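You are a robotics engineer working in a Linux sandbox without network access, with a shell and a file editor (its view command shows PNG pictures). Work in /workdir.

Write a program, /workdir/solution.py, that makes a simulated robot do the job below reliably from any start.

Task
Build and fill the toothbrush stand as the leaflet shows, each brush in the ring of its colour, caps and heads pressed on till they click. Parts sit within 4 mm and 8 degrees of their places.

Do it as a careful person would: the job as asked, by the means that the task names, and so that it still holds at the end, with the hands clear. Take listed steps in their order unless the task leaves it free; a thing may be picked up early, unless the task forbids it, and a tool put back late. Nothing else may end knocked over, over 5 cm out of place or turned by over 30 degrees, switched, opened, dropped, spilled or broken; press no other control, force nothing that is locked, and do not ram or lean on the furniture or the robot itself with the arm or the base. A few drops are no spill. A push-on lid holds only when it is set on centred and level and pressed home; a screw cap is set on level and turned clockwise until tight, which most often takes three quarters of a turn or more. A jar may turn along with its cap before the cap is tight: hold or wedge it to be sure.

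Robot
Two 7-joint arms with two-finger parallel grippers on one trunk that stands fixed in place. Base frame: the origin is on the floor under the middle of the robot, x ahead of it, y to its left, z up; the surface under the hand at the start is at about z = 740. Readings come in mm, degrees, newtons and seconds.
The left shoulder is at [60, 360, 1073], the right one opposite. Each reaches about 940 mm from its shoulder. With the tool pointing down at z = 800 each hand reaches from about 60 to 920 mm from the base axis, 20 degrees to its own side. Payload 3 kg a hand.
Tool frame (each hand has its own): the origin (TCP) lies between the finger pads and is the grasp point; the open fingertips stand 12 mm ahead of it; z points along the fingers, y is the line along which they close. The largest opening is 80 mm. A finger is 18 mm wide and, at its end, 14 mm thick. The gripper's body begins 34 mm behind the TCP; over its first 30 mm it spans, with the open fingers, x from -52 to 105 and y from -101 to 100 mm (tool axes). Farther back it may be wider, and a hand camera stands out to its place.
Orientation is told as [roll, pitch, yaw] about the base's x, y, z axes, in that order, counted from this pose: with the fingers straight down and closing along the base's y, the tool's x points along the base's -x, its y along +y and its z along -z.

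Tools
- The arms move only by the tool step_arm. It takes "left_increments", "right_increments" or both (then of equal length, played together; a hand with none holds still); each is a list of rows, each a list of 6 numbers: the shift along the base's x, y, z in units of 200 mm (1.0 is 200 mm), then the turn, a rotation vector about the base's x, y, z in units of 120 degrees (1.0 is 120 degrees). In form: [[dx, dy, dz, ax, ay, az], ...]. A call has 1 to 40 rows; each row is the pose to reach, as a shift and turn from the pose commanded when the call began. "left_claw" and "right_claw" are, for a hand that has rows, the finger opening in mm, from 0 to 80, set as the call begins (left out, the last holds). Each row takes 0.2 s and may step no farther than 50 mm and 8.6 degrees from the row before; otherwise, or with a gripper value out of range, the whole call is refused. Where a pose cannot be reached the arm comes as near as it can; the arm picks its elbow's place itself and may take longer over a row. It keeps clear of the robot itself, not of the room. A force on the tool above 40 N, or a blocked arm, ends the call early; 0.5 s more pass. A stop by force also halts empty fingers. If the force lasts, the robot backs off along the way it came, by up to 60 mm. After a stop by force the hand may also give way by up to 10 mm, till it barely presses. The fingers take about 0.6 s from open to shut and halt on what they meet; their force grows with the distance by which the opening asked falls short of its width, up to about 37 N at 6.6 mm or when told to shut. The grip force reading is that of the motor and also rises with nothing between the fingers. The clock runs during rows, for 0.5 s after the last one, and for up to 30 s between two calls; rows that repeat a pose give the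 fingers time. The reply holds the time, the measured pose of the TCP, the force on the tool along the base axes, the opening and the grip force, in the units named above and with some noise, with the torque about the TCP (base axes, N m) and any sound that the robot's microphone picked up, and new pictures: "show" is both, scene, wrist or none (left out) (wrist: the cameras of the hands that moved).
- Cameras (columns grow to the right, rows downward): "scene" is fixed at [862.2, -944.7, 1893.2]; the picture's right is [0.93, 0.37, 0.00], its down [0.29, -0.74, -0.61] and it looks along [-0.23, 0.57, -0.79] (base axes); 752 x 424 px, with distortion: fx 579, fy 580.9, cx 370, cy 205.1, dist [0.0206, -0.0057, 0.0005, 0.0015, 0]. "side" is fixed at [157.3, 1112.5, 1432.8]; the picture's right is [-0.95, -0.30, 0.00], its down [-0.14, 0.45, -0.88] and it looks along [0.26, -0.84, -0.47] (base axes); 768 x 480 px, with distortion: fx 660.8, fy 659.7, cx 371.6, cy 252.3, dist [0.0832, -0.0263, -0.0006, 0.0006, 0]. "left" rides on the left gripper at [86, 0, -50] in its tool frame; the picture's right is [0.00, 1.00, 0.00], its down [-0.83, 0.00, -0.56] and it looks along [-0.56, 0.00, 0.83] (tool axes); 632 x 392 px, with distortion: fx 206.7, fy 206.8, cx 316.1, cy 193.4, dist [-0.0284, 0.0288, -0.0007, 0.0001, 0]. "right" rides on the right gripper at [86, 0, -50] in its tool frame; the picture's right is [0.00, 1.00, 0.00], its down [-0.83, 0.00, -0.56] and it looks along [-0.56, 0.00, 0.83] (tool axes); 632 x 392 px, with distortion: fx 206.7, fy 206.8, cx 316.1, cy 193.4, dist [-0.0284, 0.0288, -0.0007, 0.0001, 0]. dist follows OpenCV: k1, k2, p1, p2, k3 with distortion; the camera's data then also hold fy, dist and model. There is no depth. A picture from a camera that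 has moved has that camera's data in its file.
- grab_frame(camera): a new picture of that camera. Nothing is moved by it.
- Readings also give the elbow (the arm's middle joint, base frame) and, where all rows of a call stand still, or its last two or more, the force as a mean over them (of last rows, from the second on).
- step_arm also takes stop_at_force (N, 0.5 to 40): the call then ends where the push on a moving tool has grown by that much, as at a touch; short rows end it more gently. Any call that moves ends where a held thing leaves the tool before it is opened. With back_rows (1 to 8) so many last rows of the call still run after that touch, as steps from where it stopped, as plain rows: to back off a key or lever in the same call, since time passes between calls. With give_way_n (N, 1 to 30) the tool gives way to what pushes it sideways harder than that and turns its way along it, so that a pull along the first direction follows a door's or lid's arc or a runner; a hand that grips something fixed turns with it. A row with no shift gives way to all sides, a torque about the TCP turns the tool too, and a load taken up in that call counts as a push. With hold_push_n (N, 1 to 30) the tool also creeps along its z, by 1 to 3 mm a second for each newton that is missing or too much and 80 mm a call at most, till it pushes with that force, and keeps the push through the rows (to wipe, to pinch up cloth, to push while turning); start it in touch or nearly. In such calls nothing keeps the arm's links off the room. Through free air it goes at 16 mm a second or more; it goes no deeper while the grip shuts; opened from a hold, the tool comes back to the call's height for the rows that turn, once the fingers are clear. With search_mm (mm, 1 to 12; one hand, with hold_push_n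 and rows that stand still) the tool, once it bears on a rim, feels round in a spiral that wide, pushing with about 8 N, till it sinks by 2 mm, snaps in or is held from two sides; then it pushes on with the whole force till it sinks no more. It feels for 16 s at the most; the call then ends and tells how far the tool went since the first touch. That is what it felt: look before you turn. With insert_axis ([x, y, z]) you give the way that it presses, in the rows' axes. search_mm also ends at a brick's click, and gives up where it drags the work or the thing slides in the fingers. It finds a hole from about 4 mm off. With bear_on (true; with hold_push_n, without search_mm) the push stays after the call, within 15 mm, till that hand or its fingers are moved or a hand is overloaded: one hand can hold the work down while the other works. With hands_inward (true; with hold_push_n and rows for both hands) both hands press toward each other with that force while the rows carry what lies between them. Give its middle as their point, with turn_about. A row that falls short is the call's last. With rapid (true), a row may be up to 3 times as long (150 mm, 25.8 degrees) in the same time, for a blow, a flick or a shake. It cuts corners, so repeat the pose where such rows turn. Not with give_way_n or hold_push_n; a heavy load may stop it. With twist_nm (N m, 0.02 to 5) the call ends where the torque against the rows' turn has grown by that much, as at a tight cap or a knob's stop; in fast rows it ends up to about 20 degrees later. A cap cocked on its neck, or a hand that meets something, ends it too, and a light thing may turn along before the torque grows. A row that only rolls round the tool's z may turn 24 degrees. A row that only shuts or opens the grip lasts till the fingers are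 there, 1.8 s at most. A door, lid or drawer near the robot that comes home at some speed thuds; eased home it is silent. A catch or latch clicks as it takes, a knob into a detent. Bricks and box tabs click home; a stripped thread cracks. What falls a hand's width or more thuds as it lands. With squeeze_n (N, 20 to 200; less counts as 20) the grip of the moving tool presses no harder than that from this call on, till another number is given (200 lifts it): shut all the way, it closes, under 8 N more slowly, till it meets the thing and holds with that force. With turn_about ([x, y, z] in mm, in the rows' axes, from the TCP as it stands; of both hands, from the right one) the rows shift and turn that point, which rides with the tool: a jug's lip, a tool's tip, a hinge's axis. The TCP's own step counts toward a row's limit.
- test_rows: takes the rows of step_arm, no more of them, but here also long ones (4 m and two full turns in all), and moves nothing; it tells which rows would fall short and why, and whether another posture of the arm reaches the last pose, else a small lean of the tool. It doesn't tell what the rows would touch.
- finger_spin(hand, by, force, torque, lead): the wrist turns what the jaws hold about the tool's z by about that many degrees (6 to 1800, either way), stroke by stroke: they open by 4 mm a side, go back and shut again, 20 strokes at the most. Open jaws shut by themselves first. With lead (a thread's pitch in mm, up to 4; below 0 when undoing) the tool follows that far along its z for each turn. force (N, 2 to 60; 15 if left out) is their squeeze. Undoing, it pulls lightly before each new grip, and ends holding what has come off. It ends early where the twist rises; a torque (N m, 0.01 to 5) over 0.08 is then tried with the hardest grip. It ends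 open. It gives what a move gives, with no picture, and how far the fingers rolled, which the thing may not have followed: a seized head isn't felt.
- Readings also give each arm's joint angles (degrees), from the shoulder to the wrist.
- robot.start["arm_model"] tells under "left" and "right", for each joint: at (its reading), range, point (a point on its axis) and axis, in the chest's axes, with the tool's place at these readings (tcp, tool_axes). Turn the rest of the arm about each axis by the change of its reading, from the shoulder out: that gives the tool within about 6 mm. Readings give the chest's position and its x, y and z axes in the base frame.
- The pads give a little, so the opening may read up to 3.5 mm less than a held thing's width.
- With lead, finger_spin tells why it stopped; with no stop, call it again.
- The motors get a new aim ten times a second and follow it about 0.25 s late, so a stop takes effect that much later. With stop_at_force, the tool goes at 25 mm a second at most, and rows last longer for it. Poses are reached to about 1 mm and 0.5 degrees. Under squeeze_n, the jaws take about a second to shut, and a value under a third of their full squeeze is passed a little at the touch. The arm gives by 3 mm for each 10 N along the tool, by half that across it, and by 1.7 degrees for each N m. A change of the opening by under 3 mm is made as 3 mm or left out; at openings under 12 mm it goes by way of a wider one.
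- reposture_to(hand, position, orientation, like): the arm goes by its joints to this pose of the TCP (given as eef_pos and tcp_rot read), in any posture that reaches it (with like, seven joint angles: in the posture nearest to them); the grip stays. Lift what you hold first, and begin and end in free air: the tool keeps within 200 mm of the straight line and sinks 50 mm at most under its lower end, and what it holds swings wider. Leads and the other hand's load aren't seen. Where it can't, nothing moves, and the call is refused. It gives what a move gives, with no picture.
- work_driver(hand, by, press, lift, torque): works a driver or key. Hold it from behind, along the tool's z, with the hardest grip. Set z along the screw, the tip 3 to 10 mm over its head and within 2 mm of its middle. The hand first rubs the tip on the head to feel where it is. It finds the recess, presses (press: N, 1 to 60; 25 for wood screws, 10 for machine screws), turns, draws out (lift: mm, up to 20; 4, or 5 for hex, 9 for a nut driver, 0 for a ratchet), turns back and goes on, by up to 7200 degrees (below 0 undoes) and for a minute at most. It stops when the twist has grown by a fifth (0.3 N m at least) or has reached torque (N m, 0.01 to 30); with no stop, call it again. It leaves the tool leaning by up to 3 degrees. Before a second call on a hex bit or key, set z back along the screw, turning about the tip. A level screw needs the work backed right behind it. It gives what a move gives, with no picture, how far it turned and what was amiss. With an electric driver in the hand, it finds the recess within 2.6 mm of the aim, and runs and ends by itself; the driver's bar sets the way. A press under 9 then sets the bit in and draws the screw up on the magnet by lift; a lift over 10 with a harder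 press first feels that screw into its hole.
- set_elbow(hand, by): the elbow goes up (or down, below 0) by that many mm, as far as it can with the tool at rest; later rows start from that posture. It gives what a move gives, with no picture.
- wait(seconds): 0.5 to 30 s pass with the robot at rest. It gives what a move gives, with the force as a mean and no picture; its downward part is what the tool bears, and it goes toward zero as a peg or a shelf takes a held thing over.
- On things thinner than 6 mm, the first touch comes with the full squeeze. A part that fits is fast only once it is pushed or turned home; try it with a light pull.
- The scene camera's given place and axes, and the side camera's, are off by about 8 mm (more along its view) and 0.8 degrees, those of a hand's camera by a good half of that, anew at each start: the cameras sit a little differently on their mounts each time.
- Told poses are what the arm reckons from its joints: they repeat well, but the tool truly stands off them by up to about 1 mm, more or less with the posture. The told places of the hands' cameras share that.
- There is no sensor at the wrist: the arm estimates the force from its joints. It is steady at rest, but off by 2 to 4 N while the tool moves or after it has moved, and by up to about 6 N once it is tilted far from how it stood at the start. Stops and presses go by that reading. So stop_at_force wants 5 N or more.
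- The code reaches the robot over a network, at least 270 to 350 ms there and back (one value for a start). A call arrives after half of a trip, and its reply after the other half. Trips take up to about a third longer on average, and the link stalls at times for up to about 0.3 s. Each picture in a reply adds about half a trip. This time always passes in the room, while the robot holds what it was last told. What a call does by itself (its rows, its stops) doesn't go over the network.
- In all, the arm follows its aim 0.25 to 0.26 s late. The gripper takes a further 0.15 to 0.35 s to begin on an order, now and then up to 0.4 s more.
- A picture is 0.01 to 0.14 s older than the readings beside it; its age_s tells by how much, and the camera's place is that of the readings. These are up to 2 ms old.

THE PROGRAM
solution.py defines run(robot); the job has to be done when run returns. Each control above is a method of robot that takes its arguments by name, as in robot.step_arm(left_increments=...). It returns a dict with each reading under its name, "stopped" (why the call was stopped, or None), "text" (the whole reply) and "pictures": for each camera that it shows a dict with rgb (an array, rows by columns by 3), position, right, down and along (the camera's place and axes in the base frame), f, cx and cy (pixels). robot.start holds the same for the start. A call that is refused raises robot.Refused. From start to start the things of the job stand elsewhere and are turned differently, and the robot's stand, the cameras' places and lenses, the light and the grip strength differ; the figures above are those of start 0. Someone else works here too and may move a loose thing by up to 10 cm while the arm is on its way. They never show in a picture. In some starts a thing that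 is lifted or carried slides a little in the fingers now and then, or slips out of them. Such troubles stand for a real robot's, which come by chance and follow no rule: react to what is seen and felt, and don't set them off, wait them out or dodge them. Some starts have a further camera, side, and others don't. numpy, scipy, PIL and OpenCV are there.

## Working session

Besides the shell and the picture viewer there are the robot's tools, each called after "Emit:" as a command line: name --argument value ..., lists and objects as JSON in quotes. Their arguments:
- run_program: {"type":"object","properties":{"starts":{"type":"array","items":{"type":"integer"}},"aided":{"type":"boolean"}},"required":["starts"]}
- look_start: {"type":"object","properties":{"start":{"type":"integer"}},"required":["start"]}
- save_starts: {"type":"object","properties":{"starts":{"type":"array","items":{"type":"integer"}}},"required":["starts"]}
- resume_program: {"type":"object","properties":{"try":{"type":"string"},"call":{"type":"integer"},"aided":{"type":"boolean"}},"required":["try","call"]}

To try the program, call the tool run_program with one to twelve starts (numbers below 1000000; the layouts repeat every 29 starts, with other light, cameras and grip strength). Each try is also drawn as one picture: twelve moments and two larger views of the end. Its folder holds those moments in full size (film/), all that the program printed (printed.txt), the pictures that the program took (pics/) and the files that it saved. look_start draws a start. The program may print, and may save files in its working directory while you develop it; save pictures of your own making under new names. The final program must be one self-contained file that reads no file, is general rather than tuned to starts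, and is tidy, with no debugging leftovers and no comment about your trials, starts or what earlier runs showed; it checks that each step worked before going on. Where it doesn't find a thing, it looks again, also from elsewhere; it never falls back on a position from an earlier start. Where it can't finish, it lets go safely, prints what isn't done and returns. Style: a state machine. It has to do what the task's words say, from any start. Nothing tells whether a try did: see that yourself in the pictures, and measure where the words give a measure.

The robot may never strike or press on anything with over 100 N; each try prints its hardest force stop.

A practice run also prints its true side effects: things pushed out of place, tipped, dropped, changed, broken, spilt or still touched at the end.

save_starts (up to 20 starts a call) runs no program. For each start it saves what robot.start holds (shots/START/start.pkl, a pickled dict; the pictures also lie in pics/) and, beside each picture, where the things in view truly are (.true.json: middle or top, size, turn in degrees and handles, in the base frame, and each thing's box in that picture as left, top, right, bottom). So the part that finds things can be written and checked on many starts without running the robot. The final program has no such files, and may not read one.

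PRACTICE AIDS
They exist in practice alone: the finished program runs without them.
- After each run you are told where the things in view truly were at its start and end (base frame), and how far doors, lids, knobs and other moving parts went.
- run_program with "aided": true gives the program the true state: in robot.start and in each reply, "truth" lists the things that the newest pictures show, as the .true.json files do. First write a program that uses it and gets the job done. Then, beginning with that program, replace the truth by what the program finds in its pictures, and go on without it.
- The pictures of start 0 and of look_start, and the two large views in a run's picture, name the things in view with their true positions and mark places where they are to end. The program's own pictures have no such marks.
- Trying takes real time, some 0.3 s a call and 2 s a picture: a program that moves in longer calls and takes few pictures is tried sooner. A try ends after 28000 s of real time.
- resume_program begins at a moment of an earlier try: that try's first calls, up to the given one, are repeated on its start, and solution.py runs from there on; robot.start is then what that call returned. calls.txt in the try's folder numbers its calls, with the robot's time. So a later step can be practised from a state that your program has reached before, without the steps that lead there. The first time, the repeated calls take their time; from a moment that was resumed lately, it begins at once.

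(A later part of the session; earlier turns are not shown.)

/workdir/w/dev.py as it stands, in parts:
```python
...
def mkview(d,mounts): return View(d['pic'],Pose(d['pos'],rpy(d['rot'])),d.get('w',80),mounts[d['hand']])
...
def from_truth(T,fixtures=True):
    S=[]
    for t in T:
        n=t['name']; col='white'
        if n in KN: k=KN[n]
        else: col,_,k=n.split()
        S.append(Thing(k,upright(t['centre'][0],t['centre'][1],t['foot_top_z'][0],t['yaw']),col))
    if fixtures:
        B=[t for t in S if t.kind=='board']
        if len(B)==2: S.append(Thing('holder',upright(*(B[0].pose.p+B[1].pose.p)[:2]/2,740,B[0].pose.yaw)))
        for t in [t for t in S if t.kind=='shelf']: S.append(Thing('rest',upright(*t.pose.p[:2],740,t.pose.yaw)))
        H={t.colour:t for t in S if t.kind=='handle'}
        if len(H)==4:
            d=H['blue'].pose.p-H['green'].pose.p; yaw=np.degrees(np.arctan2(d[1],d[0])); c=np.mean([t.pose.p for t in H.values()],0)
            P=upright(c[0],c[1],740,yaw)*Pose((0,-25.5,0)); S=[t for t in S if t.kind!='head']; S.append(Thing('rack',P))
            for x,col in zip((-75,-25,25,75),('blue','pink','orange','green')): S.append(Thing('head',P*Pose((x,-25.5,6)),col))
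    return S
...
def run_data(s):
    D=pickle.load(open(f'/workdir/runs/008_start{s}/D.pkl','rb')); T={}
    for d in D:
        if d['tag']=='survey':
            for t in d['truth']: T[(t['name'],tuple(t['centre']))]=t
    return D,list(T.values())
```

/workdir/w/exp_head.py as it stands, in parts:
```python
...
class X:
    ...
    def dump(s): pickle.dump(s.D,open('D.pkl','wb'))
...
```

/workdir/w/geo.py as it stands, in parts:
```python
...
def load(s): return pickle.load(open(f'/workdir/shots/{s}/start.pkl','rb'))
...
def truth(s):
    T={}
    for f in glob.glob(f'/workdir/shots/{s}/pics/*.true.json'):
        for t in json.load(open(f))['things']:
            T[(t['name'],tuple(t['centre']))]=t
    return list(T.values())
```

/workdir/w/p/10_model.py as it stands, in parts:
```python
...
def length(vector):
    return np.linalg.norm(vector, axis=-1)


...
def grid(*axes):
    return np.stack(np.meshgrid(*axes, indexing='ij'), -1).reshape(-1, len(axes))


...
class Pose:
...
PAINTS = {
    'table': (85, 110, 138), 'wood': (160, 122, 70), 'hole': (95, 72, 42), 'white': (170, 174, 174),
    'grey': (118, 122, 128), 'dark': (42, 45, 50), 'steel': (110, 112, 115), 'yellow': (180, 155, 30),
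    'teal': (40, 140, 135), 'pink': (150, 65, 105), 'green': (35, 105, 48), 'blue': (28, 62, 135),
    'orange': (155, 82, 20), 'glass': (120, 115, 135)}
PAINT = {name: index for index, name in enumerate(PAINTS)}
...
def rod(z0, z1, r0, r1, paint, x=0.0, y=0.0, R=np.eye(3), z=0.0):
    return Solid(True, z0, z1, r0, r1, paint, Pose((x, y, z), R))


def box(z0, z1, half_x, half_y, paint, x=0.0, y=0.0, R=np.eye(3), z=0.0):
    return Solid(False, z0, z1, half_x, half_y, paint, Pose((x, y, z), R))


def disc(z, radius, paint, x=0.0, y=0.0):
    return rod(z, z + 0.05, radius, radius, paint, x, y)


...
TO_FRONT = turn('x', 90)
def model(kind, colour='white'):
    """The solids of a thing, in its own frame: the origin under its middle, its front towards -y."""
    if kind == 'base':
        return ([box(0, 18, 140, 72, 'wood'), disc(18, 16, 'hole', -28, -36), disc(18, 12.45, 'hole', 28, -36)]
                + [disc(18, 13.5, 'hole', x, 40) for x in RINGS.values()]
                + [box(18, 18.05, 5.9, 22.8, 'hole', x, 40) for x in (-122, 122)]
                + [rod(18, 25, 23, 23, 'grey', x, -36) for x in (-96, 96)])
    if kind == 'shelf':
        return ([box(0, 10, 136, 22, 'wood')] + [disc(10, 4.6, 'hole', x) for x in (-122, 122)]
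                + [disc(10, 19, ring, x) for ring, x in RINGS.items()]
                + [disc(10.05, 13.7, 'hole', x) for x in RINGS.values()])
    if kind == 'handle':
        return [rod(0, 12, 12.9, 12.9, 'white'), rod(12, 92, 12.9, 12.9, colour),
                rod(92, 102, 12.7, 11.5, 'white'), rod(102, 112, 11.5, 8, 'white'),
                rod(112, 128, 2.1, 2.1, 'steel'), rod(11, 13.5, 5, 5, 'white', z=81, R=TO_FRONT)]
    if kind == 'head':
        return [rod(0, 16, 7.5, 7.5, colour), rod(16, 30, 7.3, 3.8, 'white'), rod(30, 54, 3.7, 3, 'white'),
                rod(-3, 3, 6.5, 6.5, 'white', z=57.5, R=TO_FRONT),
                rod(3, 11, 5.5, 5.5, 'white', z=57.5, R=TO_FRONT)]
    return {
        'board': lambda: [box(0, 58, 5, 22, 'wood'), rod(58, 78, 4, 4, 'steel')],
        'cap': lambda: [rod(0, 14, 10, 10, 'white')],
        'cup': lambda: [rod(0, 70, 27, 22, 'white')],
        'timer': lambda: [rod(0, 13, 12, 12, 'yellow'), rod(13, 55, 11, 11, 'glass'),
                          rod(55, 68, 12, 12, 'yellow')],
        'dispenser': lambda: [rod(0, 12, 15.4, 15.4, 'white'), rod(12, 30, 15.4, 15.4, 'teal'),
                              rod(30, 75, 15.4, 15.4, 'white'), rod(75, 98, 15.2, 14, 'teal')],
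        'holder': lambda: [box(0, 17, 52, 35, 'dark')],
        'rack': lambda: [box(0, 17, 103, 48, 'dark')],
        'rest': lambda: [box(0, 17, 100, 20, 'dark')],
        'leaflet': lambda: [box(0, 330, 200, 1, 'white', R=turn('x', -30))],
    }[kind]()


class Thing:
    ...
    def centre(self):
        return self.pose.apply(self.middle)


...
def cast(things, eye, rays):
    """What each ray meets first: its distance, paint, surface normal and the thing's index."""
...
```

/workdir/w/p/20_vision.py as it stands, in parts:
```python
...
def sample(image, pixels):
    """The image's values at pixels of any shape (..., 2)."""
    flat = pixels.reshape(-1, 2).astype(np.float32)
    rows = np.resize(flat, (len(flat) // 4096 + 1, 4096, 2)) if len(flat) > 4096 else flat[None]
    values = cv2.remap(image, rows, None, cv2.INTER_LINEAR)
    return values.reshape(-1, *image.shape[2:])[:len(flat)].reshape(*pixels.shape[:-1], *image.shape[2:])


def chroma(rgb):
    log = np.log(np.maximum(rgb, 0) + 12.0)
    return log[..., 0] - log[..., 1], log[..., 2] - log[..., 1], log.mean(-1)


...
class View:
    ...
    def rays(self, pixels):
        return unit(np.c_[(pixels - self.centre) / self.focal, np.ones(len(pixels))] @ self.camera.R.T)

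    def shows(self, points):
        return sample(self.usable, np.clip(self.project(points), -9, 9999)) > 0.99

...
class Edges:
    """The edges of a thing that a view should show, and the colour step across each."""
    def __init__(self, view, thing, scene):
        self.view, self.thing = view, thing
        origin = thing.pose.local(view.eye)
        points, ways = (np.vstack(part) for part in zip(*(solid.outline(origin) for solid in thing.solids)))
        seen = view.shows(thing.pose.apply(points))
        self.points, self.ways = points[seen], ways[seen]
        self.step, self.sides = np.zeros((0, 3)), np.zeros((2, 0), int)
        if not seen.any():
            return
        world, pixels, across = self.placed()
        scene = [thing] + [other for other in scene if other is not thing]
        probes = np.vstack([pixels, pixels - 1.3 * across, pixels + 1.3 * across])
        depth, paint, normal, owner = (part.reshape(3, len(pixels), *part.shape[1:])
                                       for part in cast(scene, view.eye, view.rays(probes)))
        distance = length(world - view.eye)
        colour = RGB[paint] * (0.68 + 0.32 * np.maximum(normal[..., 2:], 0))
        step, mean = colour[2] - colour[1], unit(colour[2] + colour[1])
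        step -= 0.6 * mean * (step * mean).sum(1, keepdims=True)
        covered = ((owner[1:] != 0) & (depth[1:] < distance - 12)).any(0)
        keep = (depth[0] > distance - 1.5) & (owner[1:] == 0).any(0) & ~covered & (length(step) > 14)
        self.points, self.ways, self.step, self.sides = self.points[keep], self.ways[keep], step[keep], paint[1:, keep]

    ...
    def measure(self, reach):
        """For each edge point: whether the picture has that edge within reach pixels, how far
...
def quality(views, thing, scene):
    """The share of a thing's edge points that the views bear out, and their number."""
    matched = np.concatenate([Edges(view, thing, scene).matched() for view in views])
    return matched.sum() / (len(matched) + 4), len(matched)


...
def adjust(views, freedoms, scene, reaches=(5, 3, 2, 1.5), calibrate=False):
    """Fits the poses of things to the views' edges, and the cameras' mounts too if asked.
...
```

View /workdir/w/a.png

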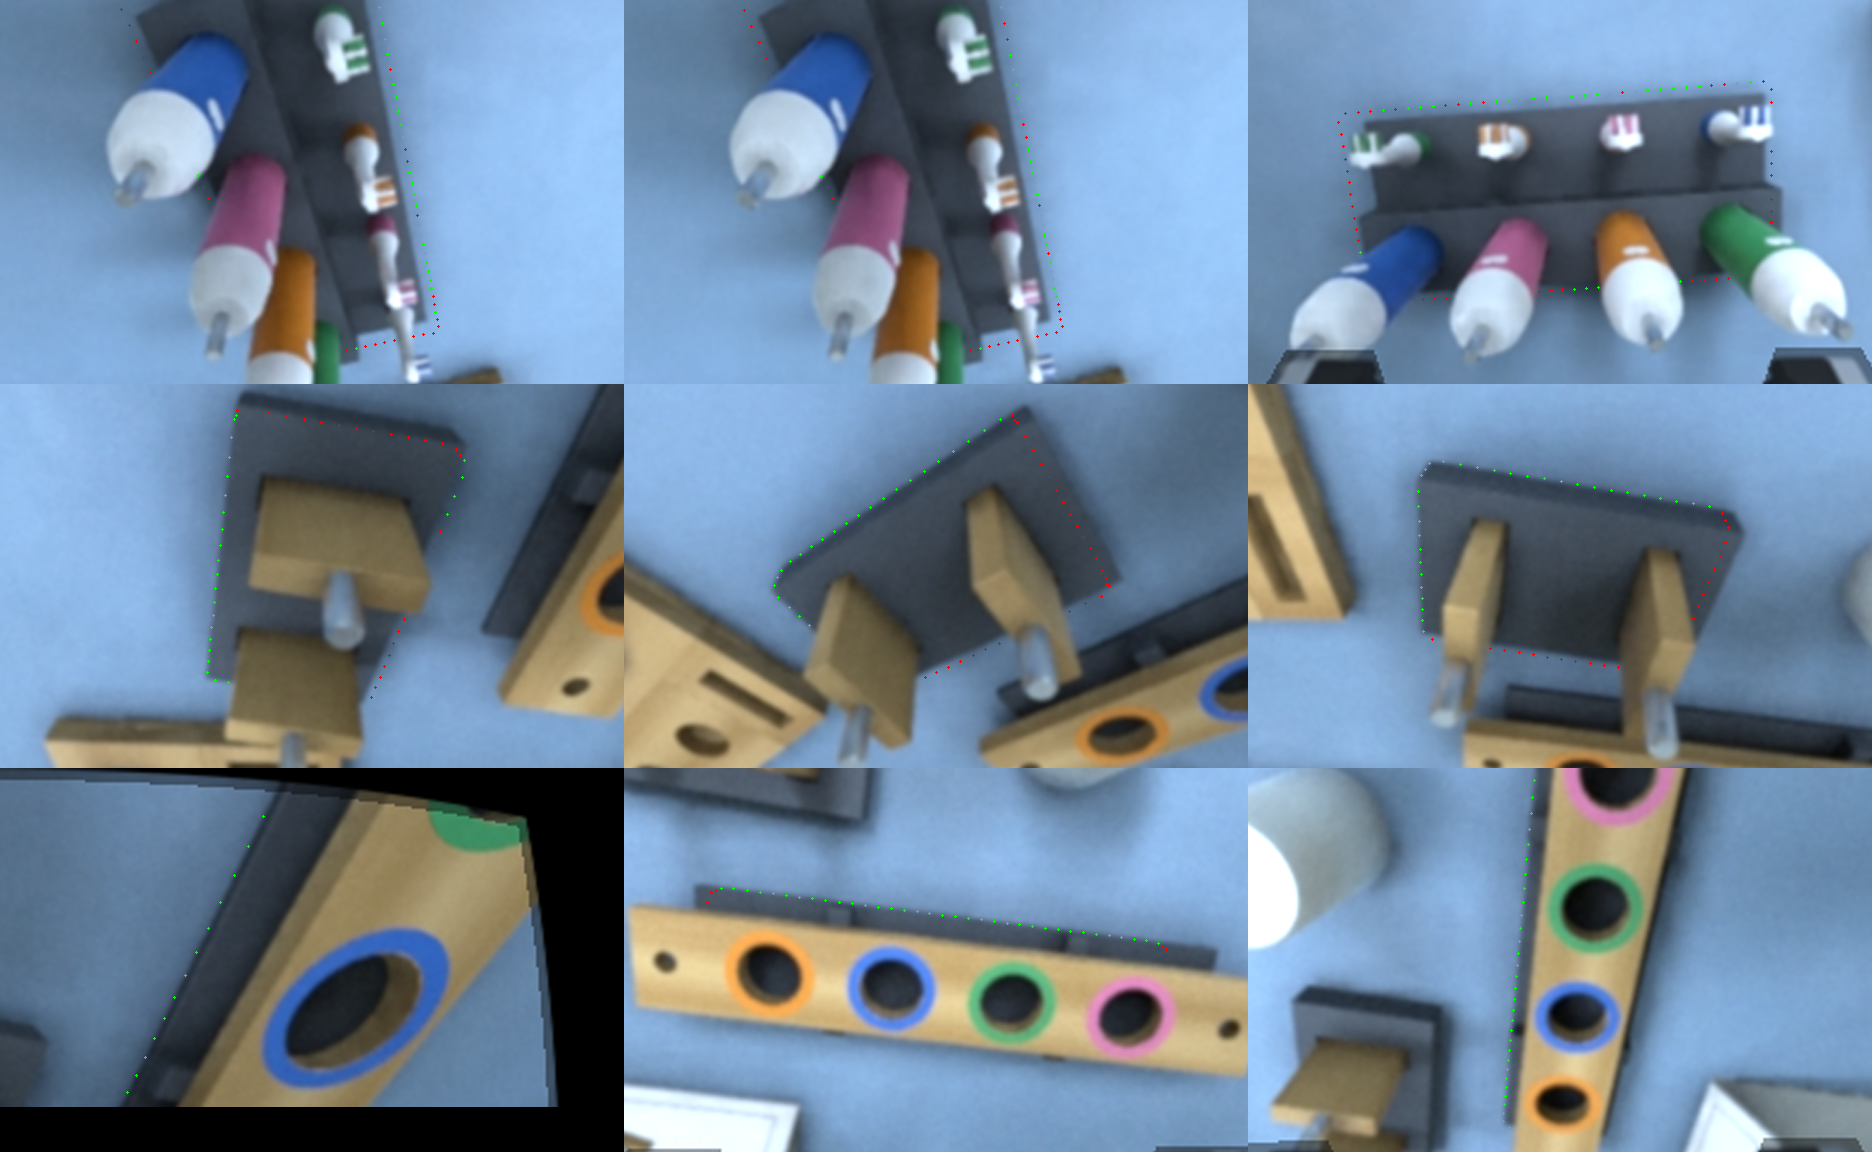

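```bash
cd /workdir/w; cat > t3.py <<'E'
from dev import *
import geo
D=pickle.load(open('../runs/005_start8/D.pkl','rb'))
C=pickle.load(open('c8.pkl','rb')); S=from_truth(geo.truth(8))
V=[mkview(d,C) for d in D]
good=lambda: {t:STANDING for t in S if t.kind in('base','shelf','cup','cap','board','timer')}
F={
'holder':(lambda a,b,h:[box(0,h,a,b,'dark')],[55,34,17]),
'rack':(lambda a,y0,y1,h,yb,hb:[box(0,h,a,(y1-y0)/2,'dark',0,(y0+y1)/2),box(0,hb,a,(y1-yb)/2,'dark',0,(y1+yb)/2)],[100,-45,45,6,6,26]),
'rest':(lambda a,b,h:[box(0,h,a,b,'dark')]+[box(h,17,5,b,'dark',x) for x in(-52,52)],[115,25,5]),
'shelf':(lambda a,b,z0,z1,ro,ri,rp,xp:[box(z0,z1,a,b,'wood')]+[disc(z1,rp,'hole',x) for x in(-xp,xp)]+[disc(z1,ro,c,x) for c,x in RINGS.items()]+[disc(z1+.05,ri,'hole',x) for x in RINGS.values()],[136,22,0,10,19,13.7,4.6,122]),
'board':(lambda a,b,h,r,h2,r2,h3:[box(0,h,a,b,'wood'),rod(h,h2,r,r,'steel'),rod(h2,h3,r,r2,'steel')],[5,22,58,4,74,3,78]),
'cap':(lambda z0,h,r0,r1:[rod(z0,h,r0,r1,'white')],[0,14,10,10]),
'cup':(lambda z0,h,r0,r1:[rod(z0,h,r0,r1,'white')],[0,70,27,22]),
'timer':(lambda z0,z1,z2,z3,r,rg:[rod(z0,z1,r,r,'yellow'),rod(z1,z2,rg,rg,'glass'),rod(z2,z3,r,r,'yellow')],[0,13,55,68,12,11]),
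'dispenser':(lambda z1,z2,z3,z4,r,r2,r3:[rod(0,z1,r,r,'white'),rod(z1,z2,r,r,'teal'),rod(z2,z3,r,r,'white'),rod(z3,z4,r2,r3,'teal')],[22,38,78,98,15.4,15.2,14]),
'handle':(lambda r,z1,z2,r1,r2,z3,r3,rs,z4,zb,rb,yb:[rod(0,12,r,r,'white'),rod(12,z1,r,r,COL),rod(z1,z2,r1,r2,'white'),rod(z2,z3,r2,r3,'white'),rod(z3,z4,rs,rs,'steel'),rod(11,yb,rb,rb,'white',z=zb,R=TO_FRONT)],[12.9,92,102,12.7,11.5,112,8,2.1,128,81,5,13.5]),
'head':(lambda z0,r,z1,r1,z2,r2,r3,zd,rd,yd,yb,rb:[rod(z0,z1,r,r,COL),rod(z1,z2,r1,r2,'white'),rod(z2,54,r2,r3,'white'),rod(-yd,3,rd,rd,'white',z=zd,R=TO_FRONT),rod(3,yb,rb,rb,'white',z=zd,R=TO_FRONT)],[0,7.5,16,7.3,30,3.8,3,57.5,6.5,3,11,5.5]),
'base':(lambda a,b,z0,r1,r2,r3,sa,sb,rb,rb2,zb:[box(z0,18,a,b,'wood'),disc(18,r1,'hole',-28,-36),disc(18,r2,'hole',28,-36)]+[disc(18,r3,'hole',x,40) for x in RINGS.values()]+[box(18,18.05,sa,sb,'hole',x,40) for x in(-122,122)]+[rod(18,zb,rb,rb2,'grey',x,-36) for x in(-96,96)],[140,72,0,16,12.45,13.5,5.9,22.8,23,23,25]),
}
def build(t,f,x):
    global COL; COL=t.colour; t.solids=f(*x)
for k in('holder','rack','rest'):
    for t in S:
        if t.kind==k: build(t,*F[k])
adjust(V,good(),S,(4,3,2,1.5),True); print(C)
for k in sys.argv[1:]:
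    f,x=F[k]; x=np.array(x,float); Ts=[t for t in S if t.kind==k][:2]
    VS=[sorted([v for v in V if v.shows(t.centre[None])[0]],key=lambda v:length(v.eye-t.centre))[:9] for t in Ts]
    near=[[o for o in S if length(o.centre-t.centre)<o.radius+t.radius+20] for t in Ts]
    def cost(x,reach):
        c=[]
        for t,vs,sc in zip(Ts,VS,near):
            build(t,f,x)
            for v in vs:
                e=Edges(v,t,sc)
                if len(e.points):
                    fo,g,_,_=e.measure(reach); c.append(np.where(fo,np.log1p((g/.4)**2),np.log1p((reach/.4)**2)))
        return np.concatenate(c).mean()
    for st,reach in((2,6),(1,4),(.5,3),(.25,2),(.12,2)):
        for t,vs in zip(Ts,VS): build(t,f,x); adjust(vs,{t:STANDING},S,(reach,2))
        b=cost(x,reach)
        for i in range(len(x)):
            for s in(st,-st):
                n=0
                while n<4:
                    y=x.copy(); y[i]+=s
                    try: c=cost(y,reach)
                    except Exception: break
                    if c<b-1e-3: x,b=y,c; n+=1
                    else: break
                if n: break
    for t in Ts: build(t,f,x)
    print(k,dict(zip(f.__code__.co_varnames,np.round(x,2).tolist())),round(b,2),[ (t.pose.p,round(t.pose.yaw,1)) for t in Ts],flush=True)
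E
(python3 t3.py holder rack rest shelf board cap cup > o1.txt 2>&1 &  python3 t3.py timer dispenser handle head base > o2.txt 2>&1; wait); cat o1.txt o2.txt; python3 -c "
import geo
for t in geo.truth(8): print(t['name'],t['centre'],t['yaw'])"
```

```text
{'left': array([ 1.57,  0.26,  4.92, -0.06,  0.1 ,  0.49]), 'right': array([ 1.38,  1.64, -2.29, -0.11,  0.38,  0.22])}
holder {'a': 54.75, 'b': 33.75, 'h': 17.0} 0.65 [(array([639.13, 207.62, 740.  ]), np.float64(-90.0))]
rack {'a': 99.25, 'y0': -43.0, 'y1': 45.01, 'h': 6.38, 'yb': 1.13, 'hb': 22.25} 1.1 [(array([ 664.47, -337.48,  740.  ]), np.float64(-90.6))]
rest {'a': 118.88, 'b': 25.0, 'h': 7.38} 0.46 [(array([733.63, 309.78, 740.  ]), np.float64(-87.6))]
shelf {'a': 136.0, 'b': 22.12, 'z0': 0.12, 'z1': 10.0, 'ro': 19.0, 'ri': 13.45, 'rp': 4.35, 'xp': 122.0} 0.65 [(array([738.23, 310.19, 757.03]), np.float64(-87.6))]
/workdir/w/p/10_model.py:110: RuntimeWarning: divide by zero encountered in scalar divide
  slope = (a - b) / (z1 - z0)
/workdir/w/p/10_model.py:41: RuntimeWarning: invalid value encountered in divide
  return vector / np.maximum(length(vector), 1e-9)[..., None]
/workdir/w/p/10_model.py:117: RuntimeWarning: invalid value encountered in divide
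  self.limits = np.r_[z1, -z0, limits] / length(normals) + self.normals @ pose.p
/workdir/w/p/10_model.py:163: RuntimeWarning: divide by zero encountered in scalar divide
  slope = (self.b - self.a) / (self.z1 - self.z0)
/workdir/w/p/10_model.py:146: RuntimeWarning: divide by zero encountered in scalar divide
  for angle in spaced(0, 2 * np.pi, min(step, 2.5) / radius):
board {'a': 4.87, 'b': 21.87, 'h': 57.87, 'r': 4.0, 'h2': 77.5, 'r2': 1.75, 'h3': 77.0} 1.01 [(array([638.96, 237.53, 745.  ]), np.float64(-89.9)), (array([638.92, 177.47, 744.99]), np.float64(-90.1))]
cap {'z0': -2.25, 'h': 13.25, 'r0': 9.62, 'r1': 9.63} 0.59 [(array([500.39, 238.09, 739.99]), np.float64(22.8)), (array([448.58, 246.39, 739.99]), np.float64(82.7))]
cup {'z0': -2.37, 'h': 69.75, 'r0': 27.0, 'r1': 22.12} 0.81 [(array([620.32, 340.9 , 740.  ]), np.float64(152.9)), (array([504.7 , 388.95, 740.  ]), np.float64(150.8))]
{'left': array([ 1.57,  0.26,  4.92, -0.06,  0.1 ,  0.49]), 'right': array([ 1.38,  1.64, -2.29, -0.11,  0.38,  0.22])}
timer {'z0': 2.75, 'z1': 19.12, 'z2': 56.75, 'z3': 68.0, 'r': 11.5, 'rg': 11.5} 1.41 [(array([ 718.47, -559.48,  740.  ]), np.float64(-91.7))]
dispenser {'z1': 24.0, 'z2': 41.75, 'z3': 78.25, 'z4': 97.0, 'r': 15.4, 'r2': 15.2, 'r3': 13.88} 1.29 [(array([472.76, -92.5 , 740.01]), np.float64(-13.3))]
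handle {'r': 12.9, 'z1': 92.5, 'z2': 105.38, 'r1': 12.95, 'r2': 11.5, 'z3': 112.5, 'r3': 8.25, 'rs': 2.22, 'z4': 128.13, 'zb': 82.75, 'rb': 4.5, 'yb': 13.0} 0.81 [(array([ 684.91, -361.9 ,  746.01]), np.float64(-90.0)), (array([ 686.12, -262.  ,  746.01]), np.float64(-89.9))]
head {'z0': 1.5, 'r': 7.38, 'z1': 17.38, 'r1': 7.42, 'z2': 34.5, 'r2': 3.8, 'r3': 3.5, 'zd': 58.24, 'rd': 6.13, 'yd': 2.0, 'yb': 9.5, 'rb': 5.62} 1.06 [(array([ 636.96, -261.62,  746.  ]), np.float64(-93.3)), (array([ 636.36, -311.66,  746.  ]), np.float64(-91.8))]
base {'a': 140.0, 'b': 72.25, 'z0': -2.0, 'r1': 16.0, 'r2': 12.45, 'r3': 13.5, 'sa': 5.9, 'sb': 22.8, 'rb': 23.5, 'rb2': 20.88, 'zb': 27.25} 0.32 [(array([627.16, -29.21, 740.03]), np.float64(-79.1))]
bamboo base [627.0, -29.0, 753.0] -79.0
side board [639.0, 238.0, 784.0] -90.0
rinsing cup [620.0, 341.0, 775.0] 160.0
side board [639.0, 178.0, 784.0] -90.0
rinsing cup [504.0, 389.0, 775.0] 153.0
brush shelf [738.0, 311.0, 762.0] -88.0
pink brush handle [685.0, -362.0, 810.0] -91.0
green brush handle [686.0, -262.0, 810.0] -91.0
blue brush handle [685.0, -412.0, 810.0] -91.0
orange brush handle [686.0, -312.0, 810.0] -91.0
toothpaste dispenser [472.0, -92.0, 789.0] -21.0
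sand timer [719.0, -559.0, 774.0] -91.0
pin cap [500.0, 238.0, 747.0] 22.0
pin cap [449.0, 247.0, 747.0] 84.0
pink brush head [635.0, -311.0, 778.0] -91.0
green brush head [634.0, -411.0, 778.0] -91.0
```

```bash
cd /workdir/w; python3 - <<'E'
import re
s=open('p/10_model.py').read()
s=s.replace("rod(18, 25, 23, 23, 'grey', x, -36)","rod(18, 27, 23.4, 21, 'grey', x, -36)")
s=s.replace("disc(10, 4.6, 'hole', x)","disc(10, 4.4, 'hole', x)").replace("disc(10.05, 13.7, 'hole', x)","disc(10.05, 13.5, 'hole', x)")
s=s.replace("""rod(12, 92, 12.9, 12.9, colour),
                rod(92, 102, 12.7, 11.5, 'white'), rod(102, 112, 11.5, 8, 'white'),
                rod(112, 128, 2.1, 2.1, 'steel'), rod(11, 13.5, 5, 5, 'white', z=81, R=TO_FRONT)]""","""rod(12, 92.5, 12.9, 12.9, colour),
                rod(92.5, 105, 12.9, 11.5, 'white'), rod(105, 112.5, 11.5, 8.2, 'white'),
                rod(112.5, 128, 2.2, 2.2, 'steel'), rod(11, 13.2, 4.6, 4.6, 'white', z=82.5, R=TO_FRONT)]""")
s=s.replace("""[rod(0, 16, 7.5, 7.5, colour), rod(16, 30, 7.3, 3.8, 'white'), rod(30, 54, 3.7, 3, 'white'),
                rod(-3, 3, 6.5, 6.5, 'white', z=57.5, R=TO_FRONT),
                rod(3, 11, 5.5, 5.5, 'white', z=57.5, R=TO_FRONT)]""","""[rod(0, 17, 7.4, 7.4, colour), rod(17, 33, 7.4, 3.8, 'white'), rod(33, 54, 3.8, 3.4, 'white'),
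                rod(-2.5, 3, 6.2, 6.2, 'white', z=58, R=TO_FRONT),
                rod(3, 10, 5.6, 5.6, 'white', z=58, R=TO_FRONT)]""")
s=s.replace("""[rod(0, 12, 15.4, 15.4, 'white'), rod(12, 30, 15.4, 15.4, 'teal'),
                              rod(30, 75, 15.4, 15.4, 'white'), rod(75, 98, 15.2, 14, 'teal')]""","""[rod(0, 24, 15.4, 15.4, 'white'), rod(24, 41.5, 15.4, 15.4, 'teal'),
                              rod(41.5, 78, 15.4, 15.4, 'white'), rod(78, 97.5, 15.2, 13.9, 'teal')]""")
s=s.replace("box(0, 17, 52, 35, 'dark')","box(0, 17, 55, 34, 'dark')")
s=s.replace("[box(0, 17, 103, 48, 'dark')]","[box(0, 6, 99.5, 44, 'dark'), box(6, 22, 99.5, 22, 'dark', 0, 22)]")
s=s.replace("[box(0, 17, 100, 20, 'dark')]","[box(0, 6.5, 119, 25, 'dark')] + [box(6.5, 17, 5, 25, 'dark', x) for x in (-52, 52)]")
open('p/10_model.py','w').write(s)
s=open('p/20_vision.py').read()
s=s.replace("""        covered = ((owner[1:] != 0) & (depth[1:] < distance - 12)).any(0)
        keep = (depth[0] > distance - 1.5) & (owner[1:] == 0).any(0) & ~covered & (length(step) > 14)""","""        covered = ((owner[1:] != 0) & (depth[1:] < distance + 3)).any(0)
        keep = (depth[0] > distance - 1.5) & (owner[1:] == 0).any(0) & ~covered & (length(step) > 14)""")
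open('p/20_vision.py','w').write(s)
s=open('dev.py').read()
s=s.replace("Pose((0,-25.5,0))","Pose((0,-20,0))").replace("P*Pose((x,-25.5,6))","P*Pose((x,-29,6))")
open('dev.py','w').write(s)
E
cat > t4.py <<'E'
from dev import *
acc={k:[] for k in PAINTS}; out={}
for s in range(100,112):
    D,T=run_data(s); M={'left':np.zeros(6),'right':np.zeros(6)}
    V=[mkview(d,M) for d in D if d['tag']=='survey']; S=from_truth(T); P0=[t.pose for t in S]
    adjust(V,{t:(1,1,.01,.01,.01,1) for t in S},S,(6,4,3,2,1.5,1.5),True); out[s]=M
    print(s,M['left'],M['right'],' '.join(f'{t.kind[:3]}{quality(V,t,S)[0]:.2f}' for t in S))
    for v in V:
        px=grid(np.arange(0,632),np.arange(0,392)); px=px[sample(v.usable,px)>.99]
        d,p,n,o=cast(S,v.eye,v.rays(px)); L=np.full((392,632),-1,np.float32); L[px[:,1],px[:,0]]=p*2+(n[:,2]>.7)
        k=np.ones((3,3)); ok=(cv2.erode(L,k)==cv2.dilate(L,k))&(L>=0)
        for name,i in PAINT.items():
            if name!='table': acc[name].append([np.median(v.image[ok&(L==2*i+u)],0) if (ok&(L==2*i+u)).sum()>8 else np.full(3,np.nan) for u in(0,1)])
pickle.dump(out,open('m100.pkl','wb'))
for k,a in acc.items():
    if a:
        a=np.array(a)
        for u in(0,1):
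            b=a[:,u]; b=b[~np.isnan(b[:,0])]
            if len(b): c=np.array(chroma(b)).T; print(k,'side top'.split()[u],len(b),np.median(b,0).round(),'chroma',np.median(c,0),'lo',np.percentile(c,5,0),'hi',np.percentile(c,95,0))
E
python3 t4.py
```

```text
100 [-0.21  4.84  0.02  0.4   0.33  0.54] [ 3.69 -0.3  -4.99 -0.24 -0.24 -0.35] bas1.00 boa0.93 cup0.96 boa0.92 cup0.97 she0.78 han0.89 han0.87 han0.89 han0.89 dis0.87 tim0.79 cap0.97 cap0.97 hol0.97 res0.84 rac0.92 hea0.92 hea0.92 hea0.92 hea0.87
101 [-0.66  2.47  1.8   0.49 -0.16 -0.47] [ 0.23  5.17 -6.03  0.08 -0.13 -0.16] bas0.99 boa0.94 cup0.97 boa0.95 cup0.98 she0.81 han0.88 han0.84 han0.84 han0.83 dis0.74 tim0.71 cap0.96 cap0.97 hol0.91 res0.96 rac0.92 hea0.88 hea0.89 hea0.90 hea0.88
102 [ 0.9  -3.35 -7.88  0.43 -0.12  0.94] [ 2.33 -2.29  9.17  0.06  0.    0.44] bas1.00 boa0.91 cup0.98 boa0.86 cup0.98 she0.84 han0.89 han0.83 han0.80 han0.86 dis0.85 tim0.82 cap0.98 cap0.97 hol0.96 res0.93 rac0.88 hea0.92 hea0.94 hea0.94 hea0.90
103 [-0.24 -0.3  -6.97 -0.01 -0.29  0.17] [ 0.03  0.78  3.4   0.16 -0.42  0.2 ] bas1.00 boa0.93 cup0.98 boa0.93 cup0.95 she0.79 han0.82 han0.87 han0.77 han0.85 dis0.86 tim0.77 cap0.95 cap0.97 hol0.81 res0.96 rac0.92 hea0.86 hea0.90 hea0.91 hea0.89
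104 [ 1.11  3.95 -3.61  0.16 -0.1  -0.1 ] [ 1.84  0.29 -2.75 -0.15 -0.08  0.34] bas1.00 boa0.94 cup0.96 boa0.92 cup0.96 she0.85 han0.83 han0.78 han0.84 han0.86 dis0.86 tim0.83 cap0.98 cap0.97 hol0.94 res0.64 rac0.92 hea0.90 hea0.92 hea0.92 hea0.90
105 [-4.79  3.38  3.9   0.19 -0.18  0.05] [ 2.46  5.26 -2.39 -0.02 -0.2  -0.26] bas1.00 boa0.90 cup0.97 boa0.98 cup0.97 she0.80 han0.92 han0.91 han0.90 han0.91 dis0.87 tim0.77 cap0.95 cap0.95 hol0.91 res0.88 rac0.93 hea0.90 hea0.92 hea0.91 hea0.88
106 [-0.45 -0.38  3.62  0.1   0.44 -0.06] [ 2.53  4.63  4.31 -0.3   0.15 -0.02] bas1.00 boa0.88 cup0.97 boa0.87 cup0.97 she0.78 han0.88 han0.86 han0.86 han0.86 dis0.88 tim0.83 cap0.98 cap0.97 hol0.97 res0.32 rac0.89 hea0.90 hea0.91 hea0.90 hea0.85
107 [ -1.14   4.3  -12.4   -0.38   0.51  -0.01] [ 1.61  4.21 -0.65  0.2  -0.12  0.17] bas1.00 boa0.90 cup0.98 boa0.93 cup0.98 she0.82 han0.79 han0.83 han0.87 han0.82 dis0.92 tim0.76 cap0.97 cap0.97 hol0.93 res0.45 rac0.88 hea0.91 hea0.91 hea0.93 hea0.91
108 [ 3.29  2.95 10.3  -0.66  0.2   0.19] [-3.41  0.05  0.49  0.06 -0.08 -0.25] bas1.00 boa0.93 cup0.97 boa0.93 cup0.97 she0.81 han0.89 han0.89 han0.90 han0.91 dis0.85 tim0.79 cap0.96 cap0.97 hol0.85 res0.43 rac0.93 hea0.86 hea0.89 hea0.90 hea0.86
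109 [-1.8  -0.81  1.82 -0.39 -0.46  0.3 ] [ 1.11  1.72 -0.03 -0.17  0.07 -0.37] bas0.99 boa0.92 cup0.94 boa0.94 cup0.91 she0.88 han0.89 han0.88 han0.85 han0.90 dis0.91 tim0.73 cap0.97 cap0.80 hol0.90 res0.95 rac0.93 hea0.87 hea0.89 hea0.89 hea0.91
110 [  3.55  -0.43 -10.42  -0.12  -0.03   0.09] [ 1.07  1.73 -8.6  -0.51 -0.07 -0.36] bas0.99 boa0.87 cup0.98 boa0.87 cup0.98 she0.74 han0.82 han0.86 han0.82 han0.86 dis0.84 tim0.80 cap0.96 cap0.97 hol0.96 res0.39 rac0.95 hea0.88 hea0.90 hea0.88 hea0.86
111 [ 3.19  3.03  1.2  -0.19  0.4  -0.88] [4.45 0.95 5.28 0.27 0.47 0.02] bas1.00 boa0.94 cup0.97 boa0.92 cup0.98 she0.84 han0.92 han0.89 han0.91 han0.92 dis0.81 tim0.84 cap0.80 cap0.98 hol0.98 res0.66 rac0.91 hea0.88 hea0.92 hea0.91 hea0.86
wood side 72 [62. 56. 43.] chroma [ 0.07 -0.22  4.18] lo [ 0.03 -0.35  4.02] hi [ 0.14 -0.15  4.29]
wood top 72 [121. 107.  78.] chroma [ 0.11 -0.28  4.73] lo [ 0.09 -0.3   4.64] hi [ 0.13 -0.24  4.83]
hole top 72 [61. 51. 34.] chroma [ 0.14 -0.31  4.09] lo [ 0.11 -0.39  3.86] hi [ 0.18 -0.25  4.31]
white side 70 [106. 119. 129.] chroma [-0.1   0.08  4.87] lo [-0.12  0.06  4.69] hi [-0.09  0.1   5.03]
white top 72 [149. 163. 173.] chroma [-0.09  0.06  5.16] lo [-0.1   0.05  4.99] hi [-0.07  0.1   5.3 ]
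grey side 70 [64. 71. 76.] chroma [-0.08  0.07  4.41] lo [-0.09  0.04  4.32] hi [-0.06  0.08  4.53]
grey top 70 [ 94. 108. 123.] chroma [-0.13  0.12  4.79] lo [-0.13  0.11  4.67] hi [-0.12  0.13  4.87]
dark side 67 [22. 28. 34.] chroma [-0.14  0.14  3.68] lo [-0.17  0.09  3.58] hi [-0.11  0.16  3.83]
dark top 72 [36. 41. 48.] chroma [-0.11  0.12  3.98] lo [-0.12  0.08  3.86] hi [-0.09  0.14  4.14]
steel side 41 [70. 76. 81.] chroma [-0.09  0.06  4.47] lo [-0.13 -0.02  4.38] hi [0.   0.11 4.58]
steel top 12 [100. 112. 127.] chroma [-0.1   0.1   4.82] lo [-0.12 -0.07  4.69] hi [0.05 0.12 5.16]
yellow side 44 [94. 87. 35.] chroma [ 0.05 -0.72  4.38] lo [ 0.   -1.03  3.96] hi [ 0.21 -0.51  4.51]
yellow top 50 [149. 136.  37.] chroma [ 0.08 -1.09  4.66] lo [ 0.06 -1.22  4.56] hi [ 0.18 -0.84  4.81]
teal side 50 [24. 79. 87.] chroma [-0.91  0.1   4.23] lo [-1.01  0.06  4.11] hi [-0.42  0.11  4.47]
teal top 42 [ 35. 116. 126.] chroma [-0.97  0.09  4.54] lo [-1.03  0.07  4.38] hi [-0.67  0.1   4.76]
pink side 50 [80. 47. 68.] chroma [0.44 0.31 4.33] lo [0.36 0.27 4.08] hi [0.48 0.34 4.51]
pink top 8 [128.  86.  97.] chroma [0.36 0.18 4.77] lo [0.33 0.02 4.58] hi [0.52 0.2  4.85]
green side 60 [29. 68. 46.] chroma [-0.67 -0.3   4.05] lo [-0.72 -0.37  3.85] hi [-0.53 -0.23  4.16]
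green top 10 [62. 96. 65.] chroma [-0.37 -0.3   4.46] lo [-0.41 -0.48  4.3 ] hi [-0.28 -0.29  4.57]
blue side 58 [22. 42. 81.] chroma [-0.52  0.54  4.01] lo [-0.59  0.5   3.83] hi [-0.41  0.57  4.24]
blue top 9 [ 59.  75. 111.] chroma [-0.2   0.37  4.52] lo [-0.28  0.23  4.43] hi [-0.13  0.44  4.59]
orange side 50 [84. 55. 21.] chroma [ 0.35 -0.7   4.09] lo [ 0.29 -0.83  3.88] hi [ 0.39 -0.53  4.27]
orange top 11 [130.  92.  50.] chroma [ 0.29 -0.52  4.56] lo [ 0.27 -0.66  4.5 ] hi [ 0.43 -0.47  4.74]
glass side 51 [88. 74. 80.] chroma [0.16 0.09 4.53] lo [ 0.03 -0.09  4.46] hi [0.24 0.15 4.64]
```

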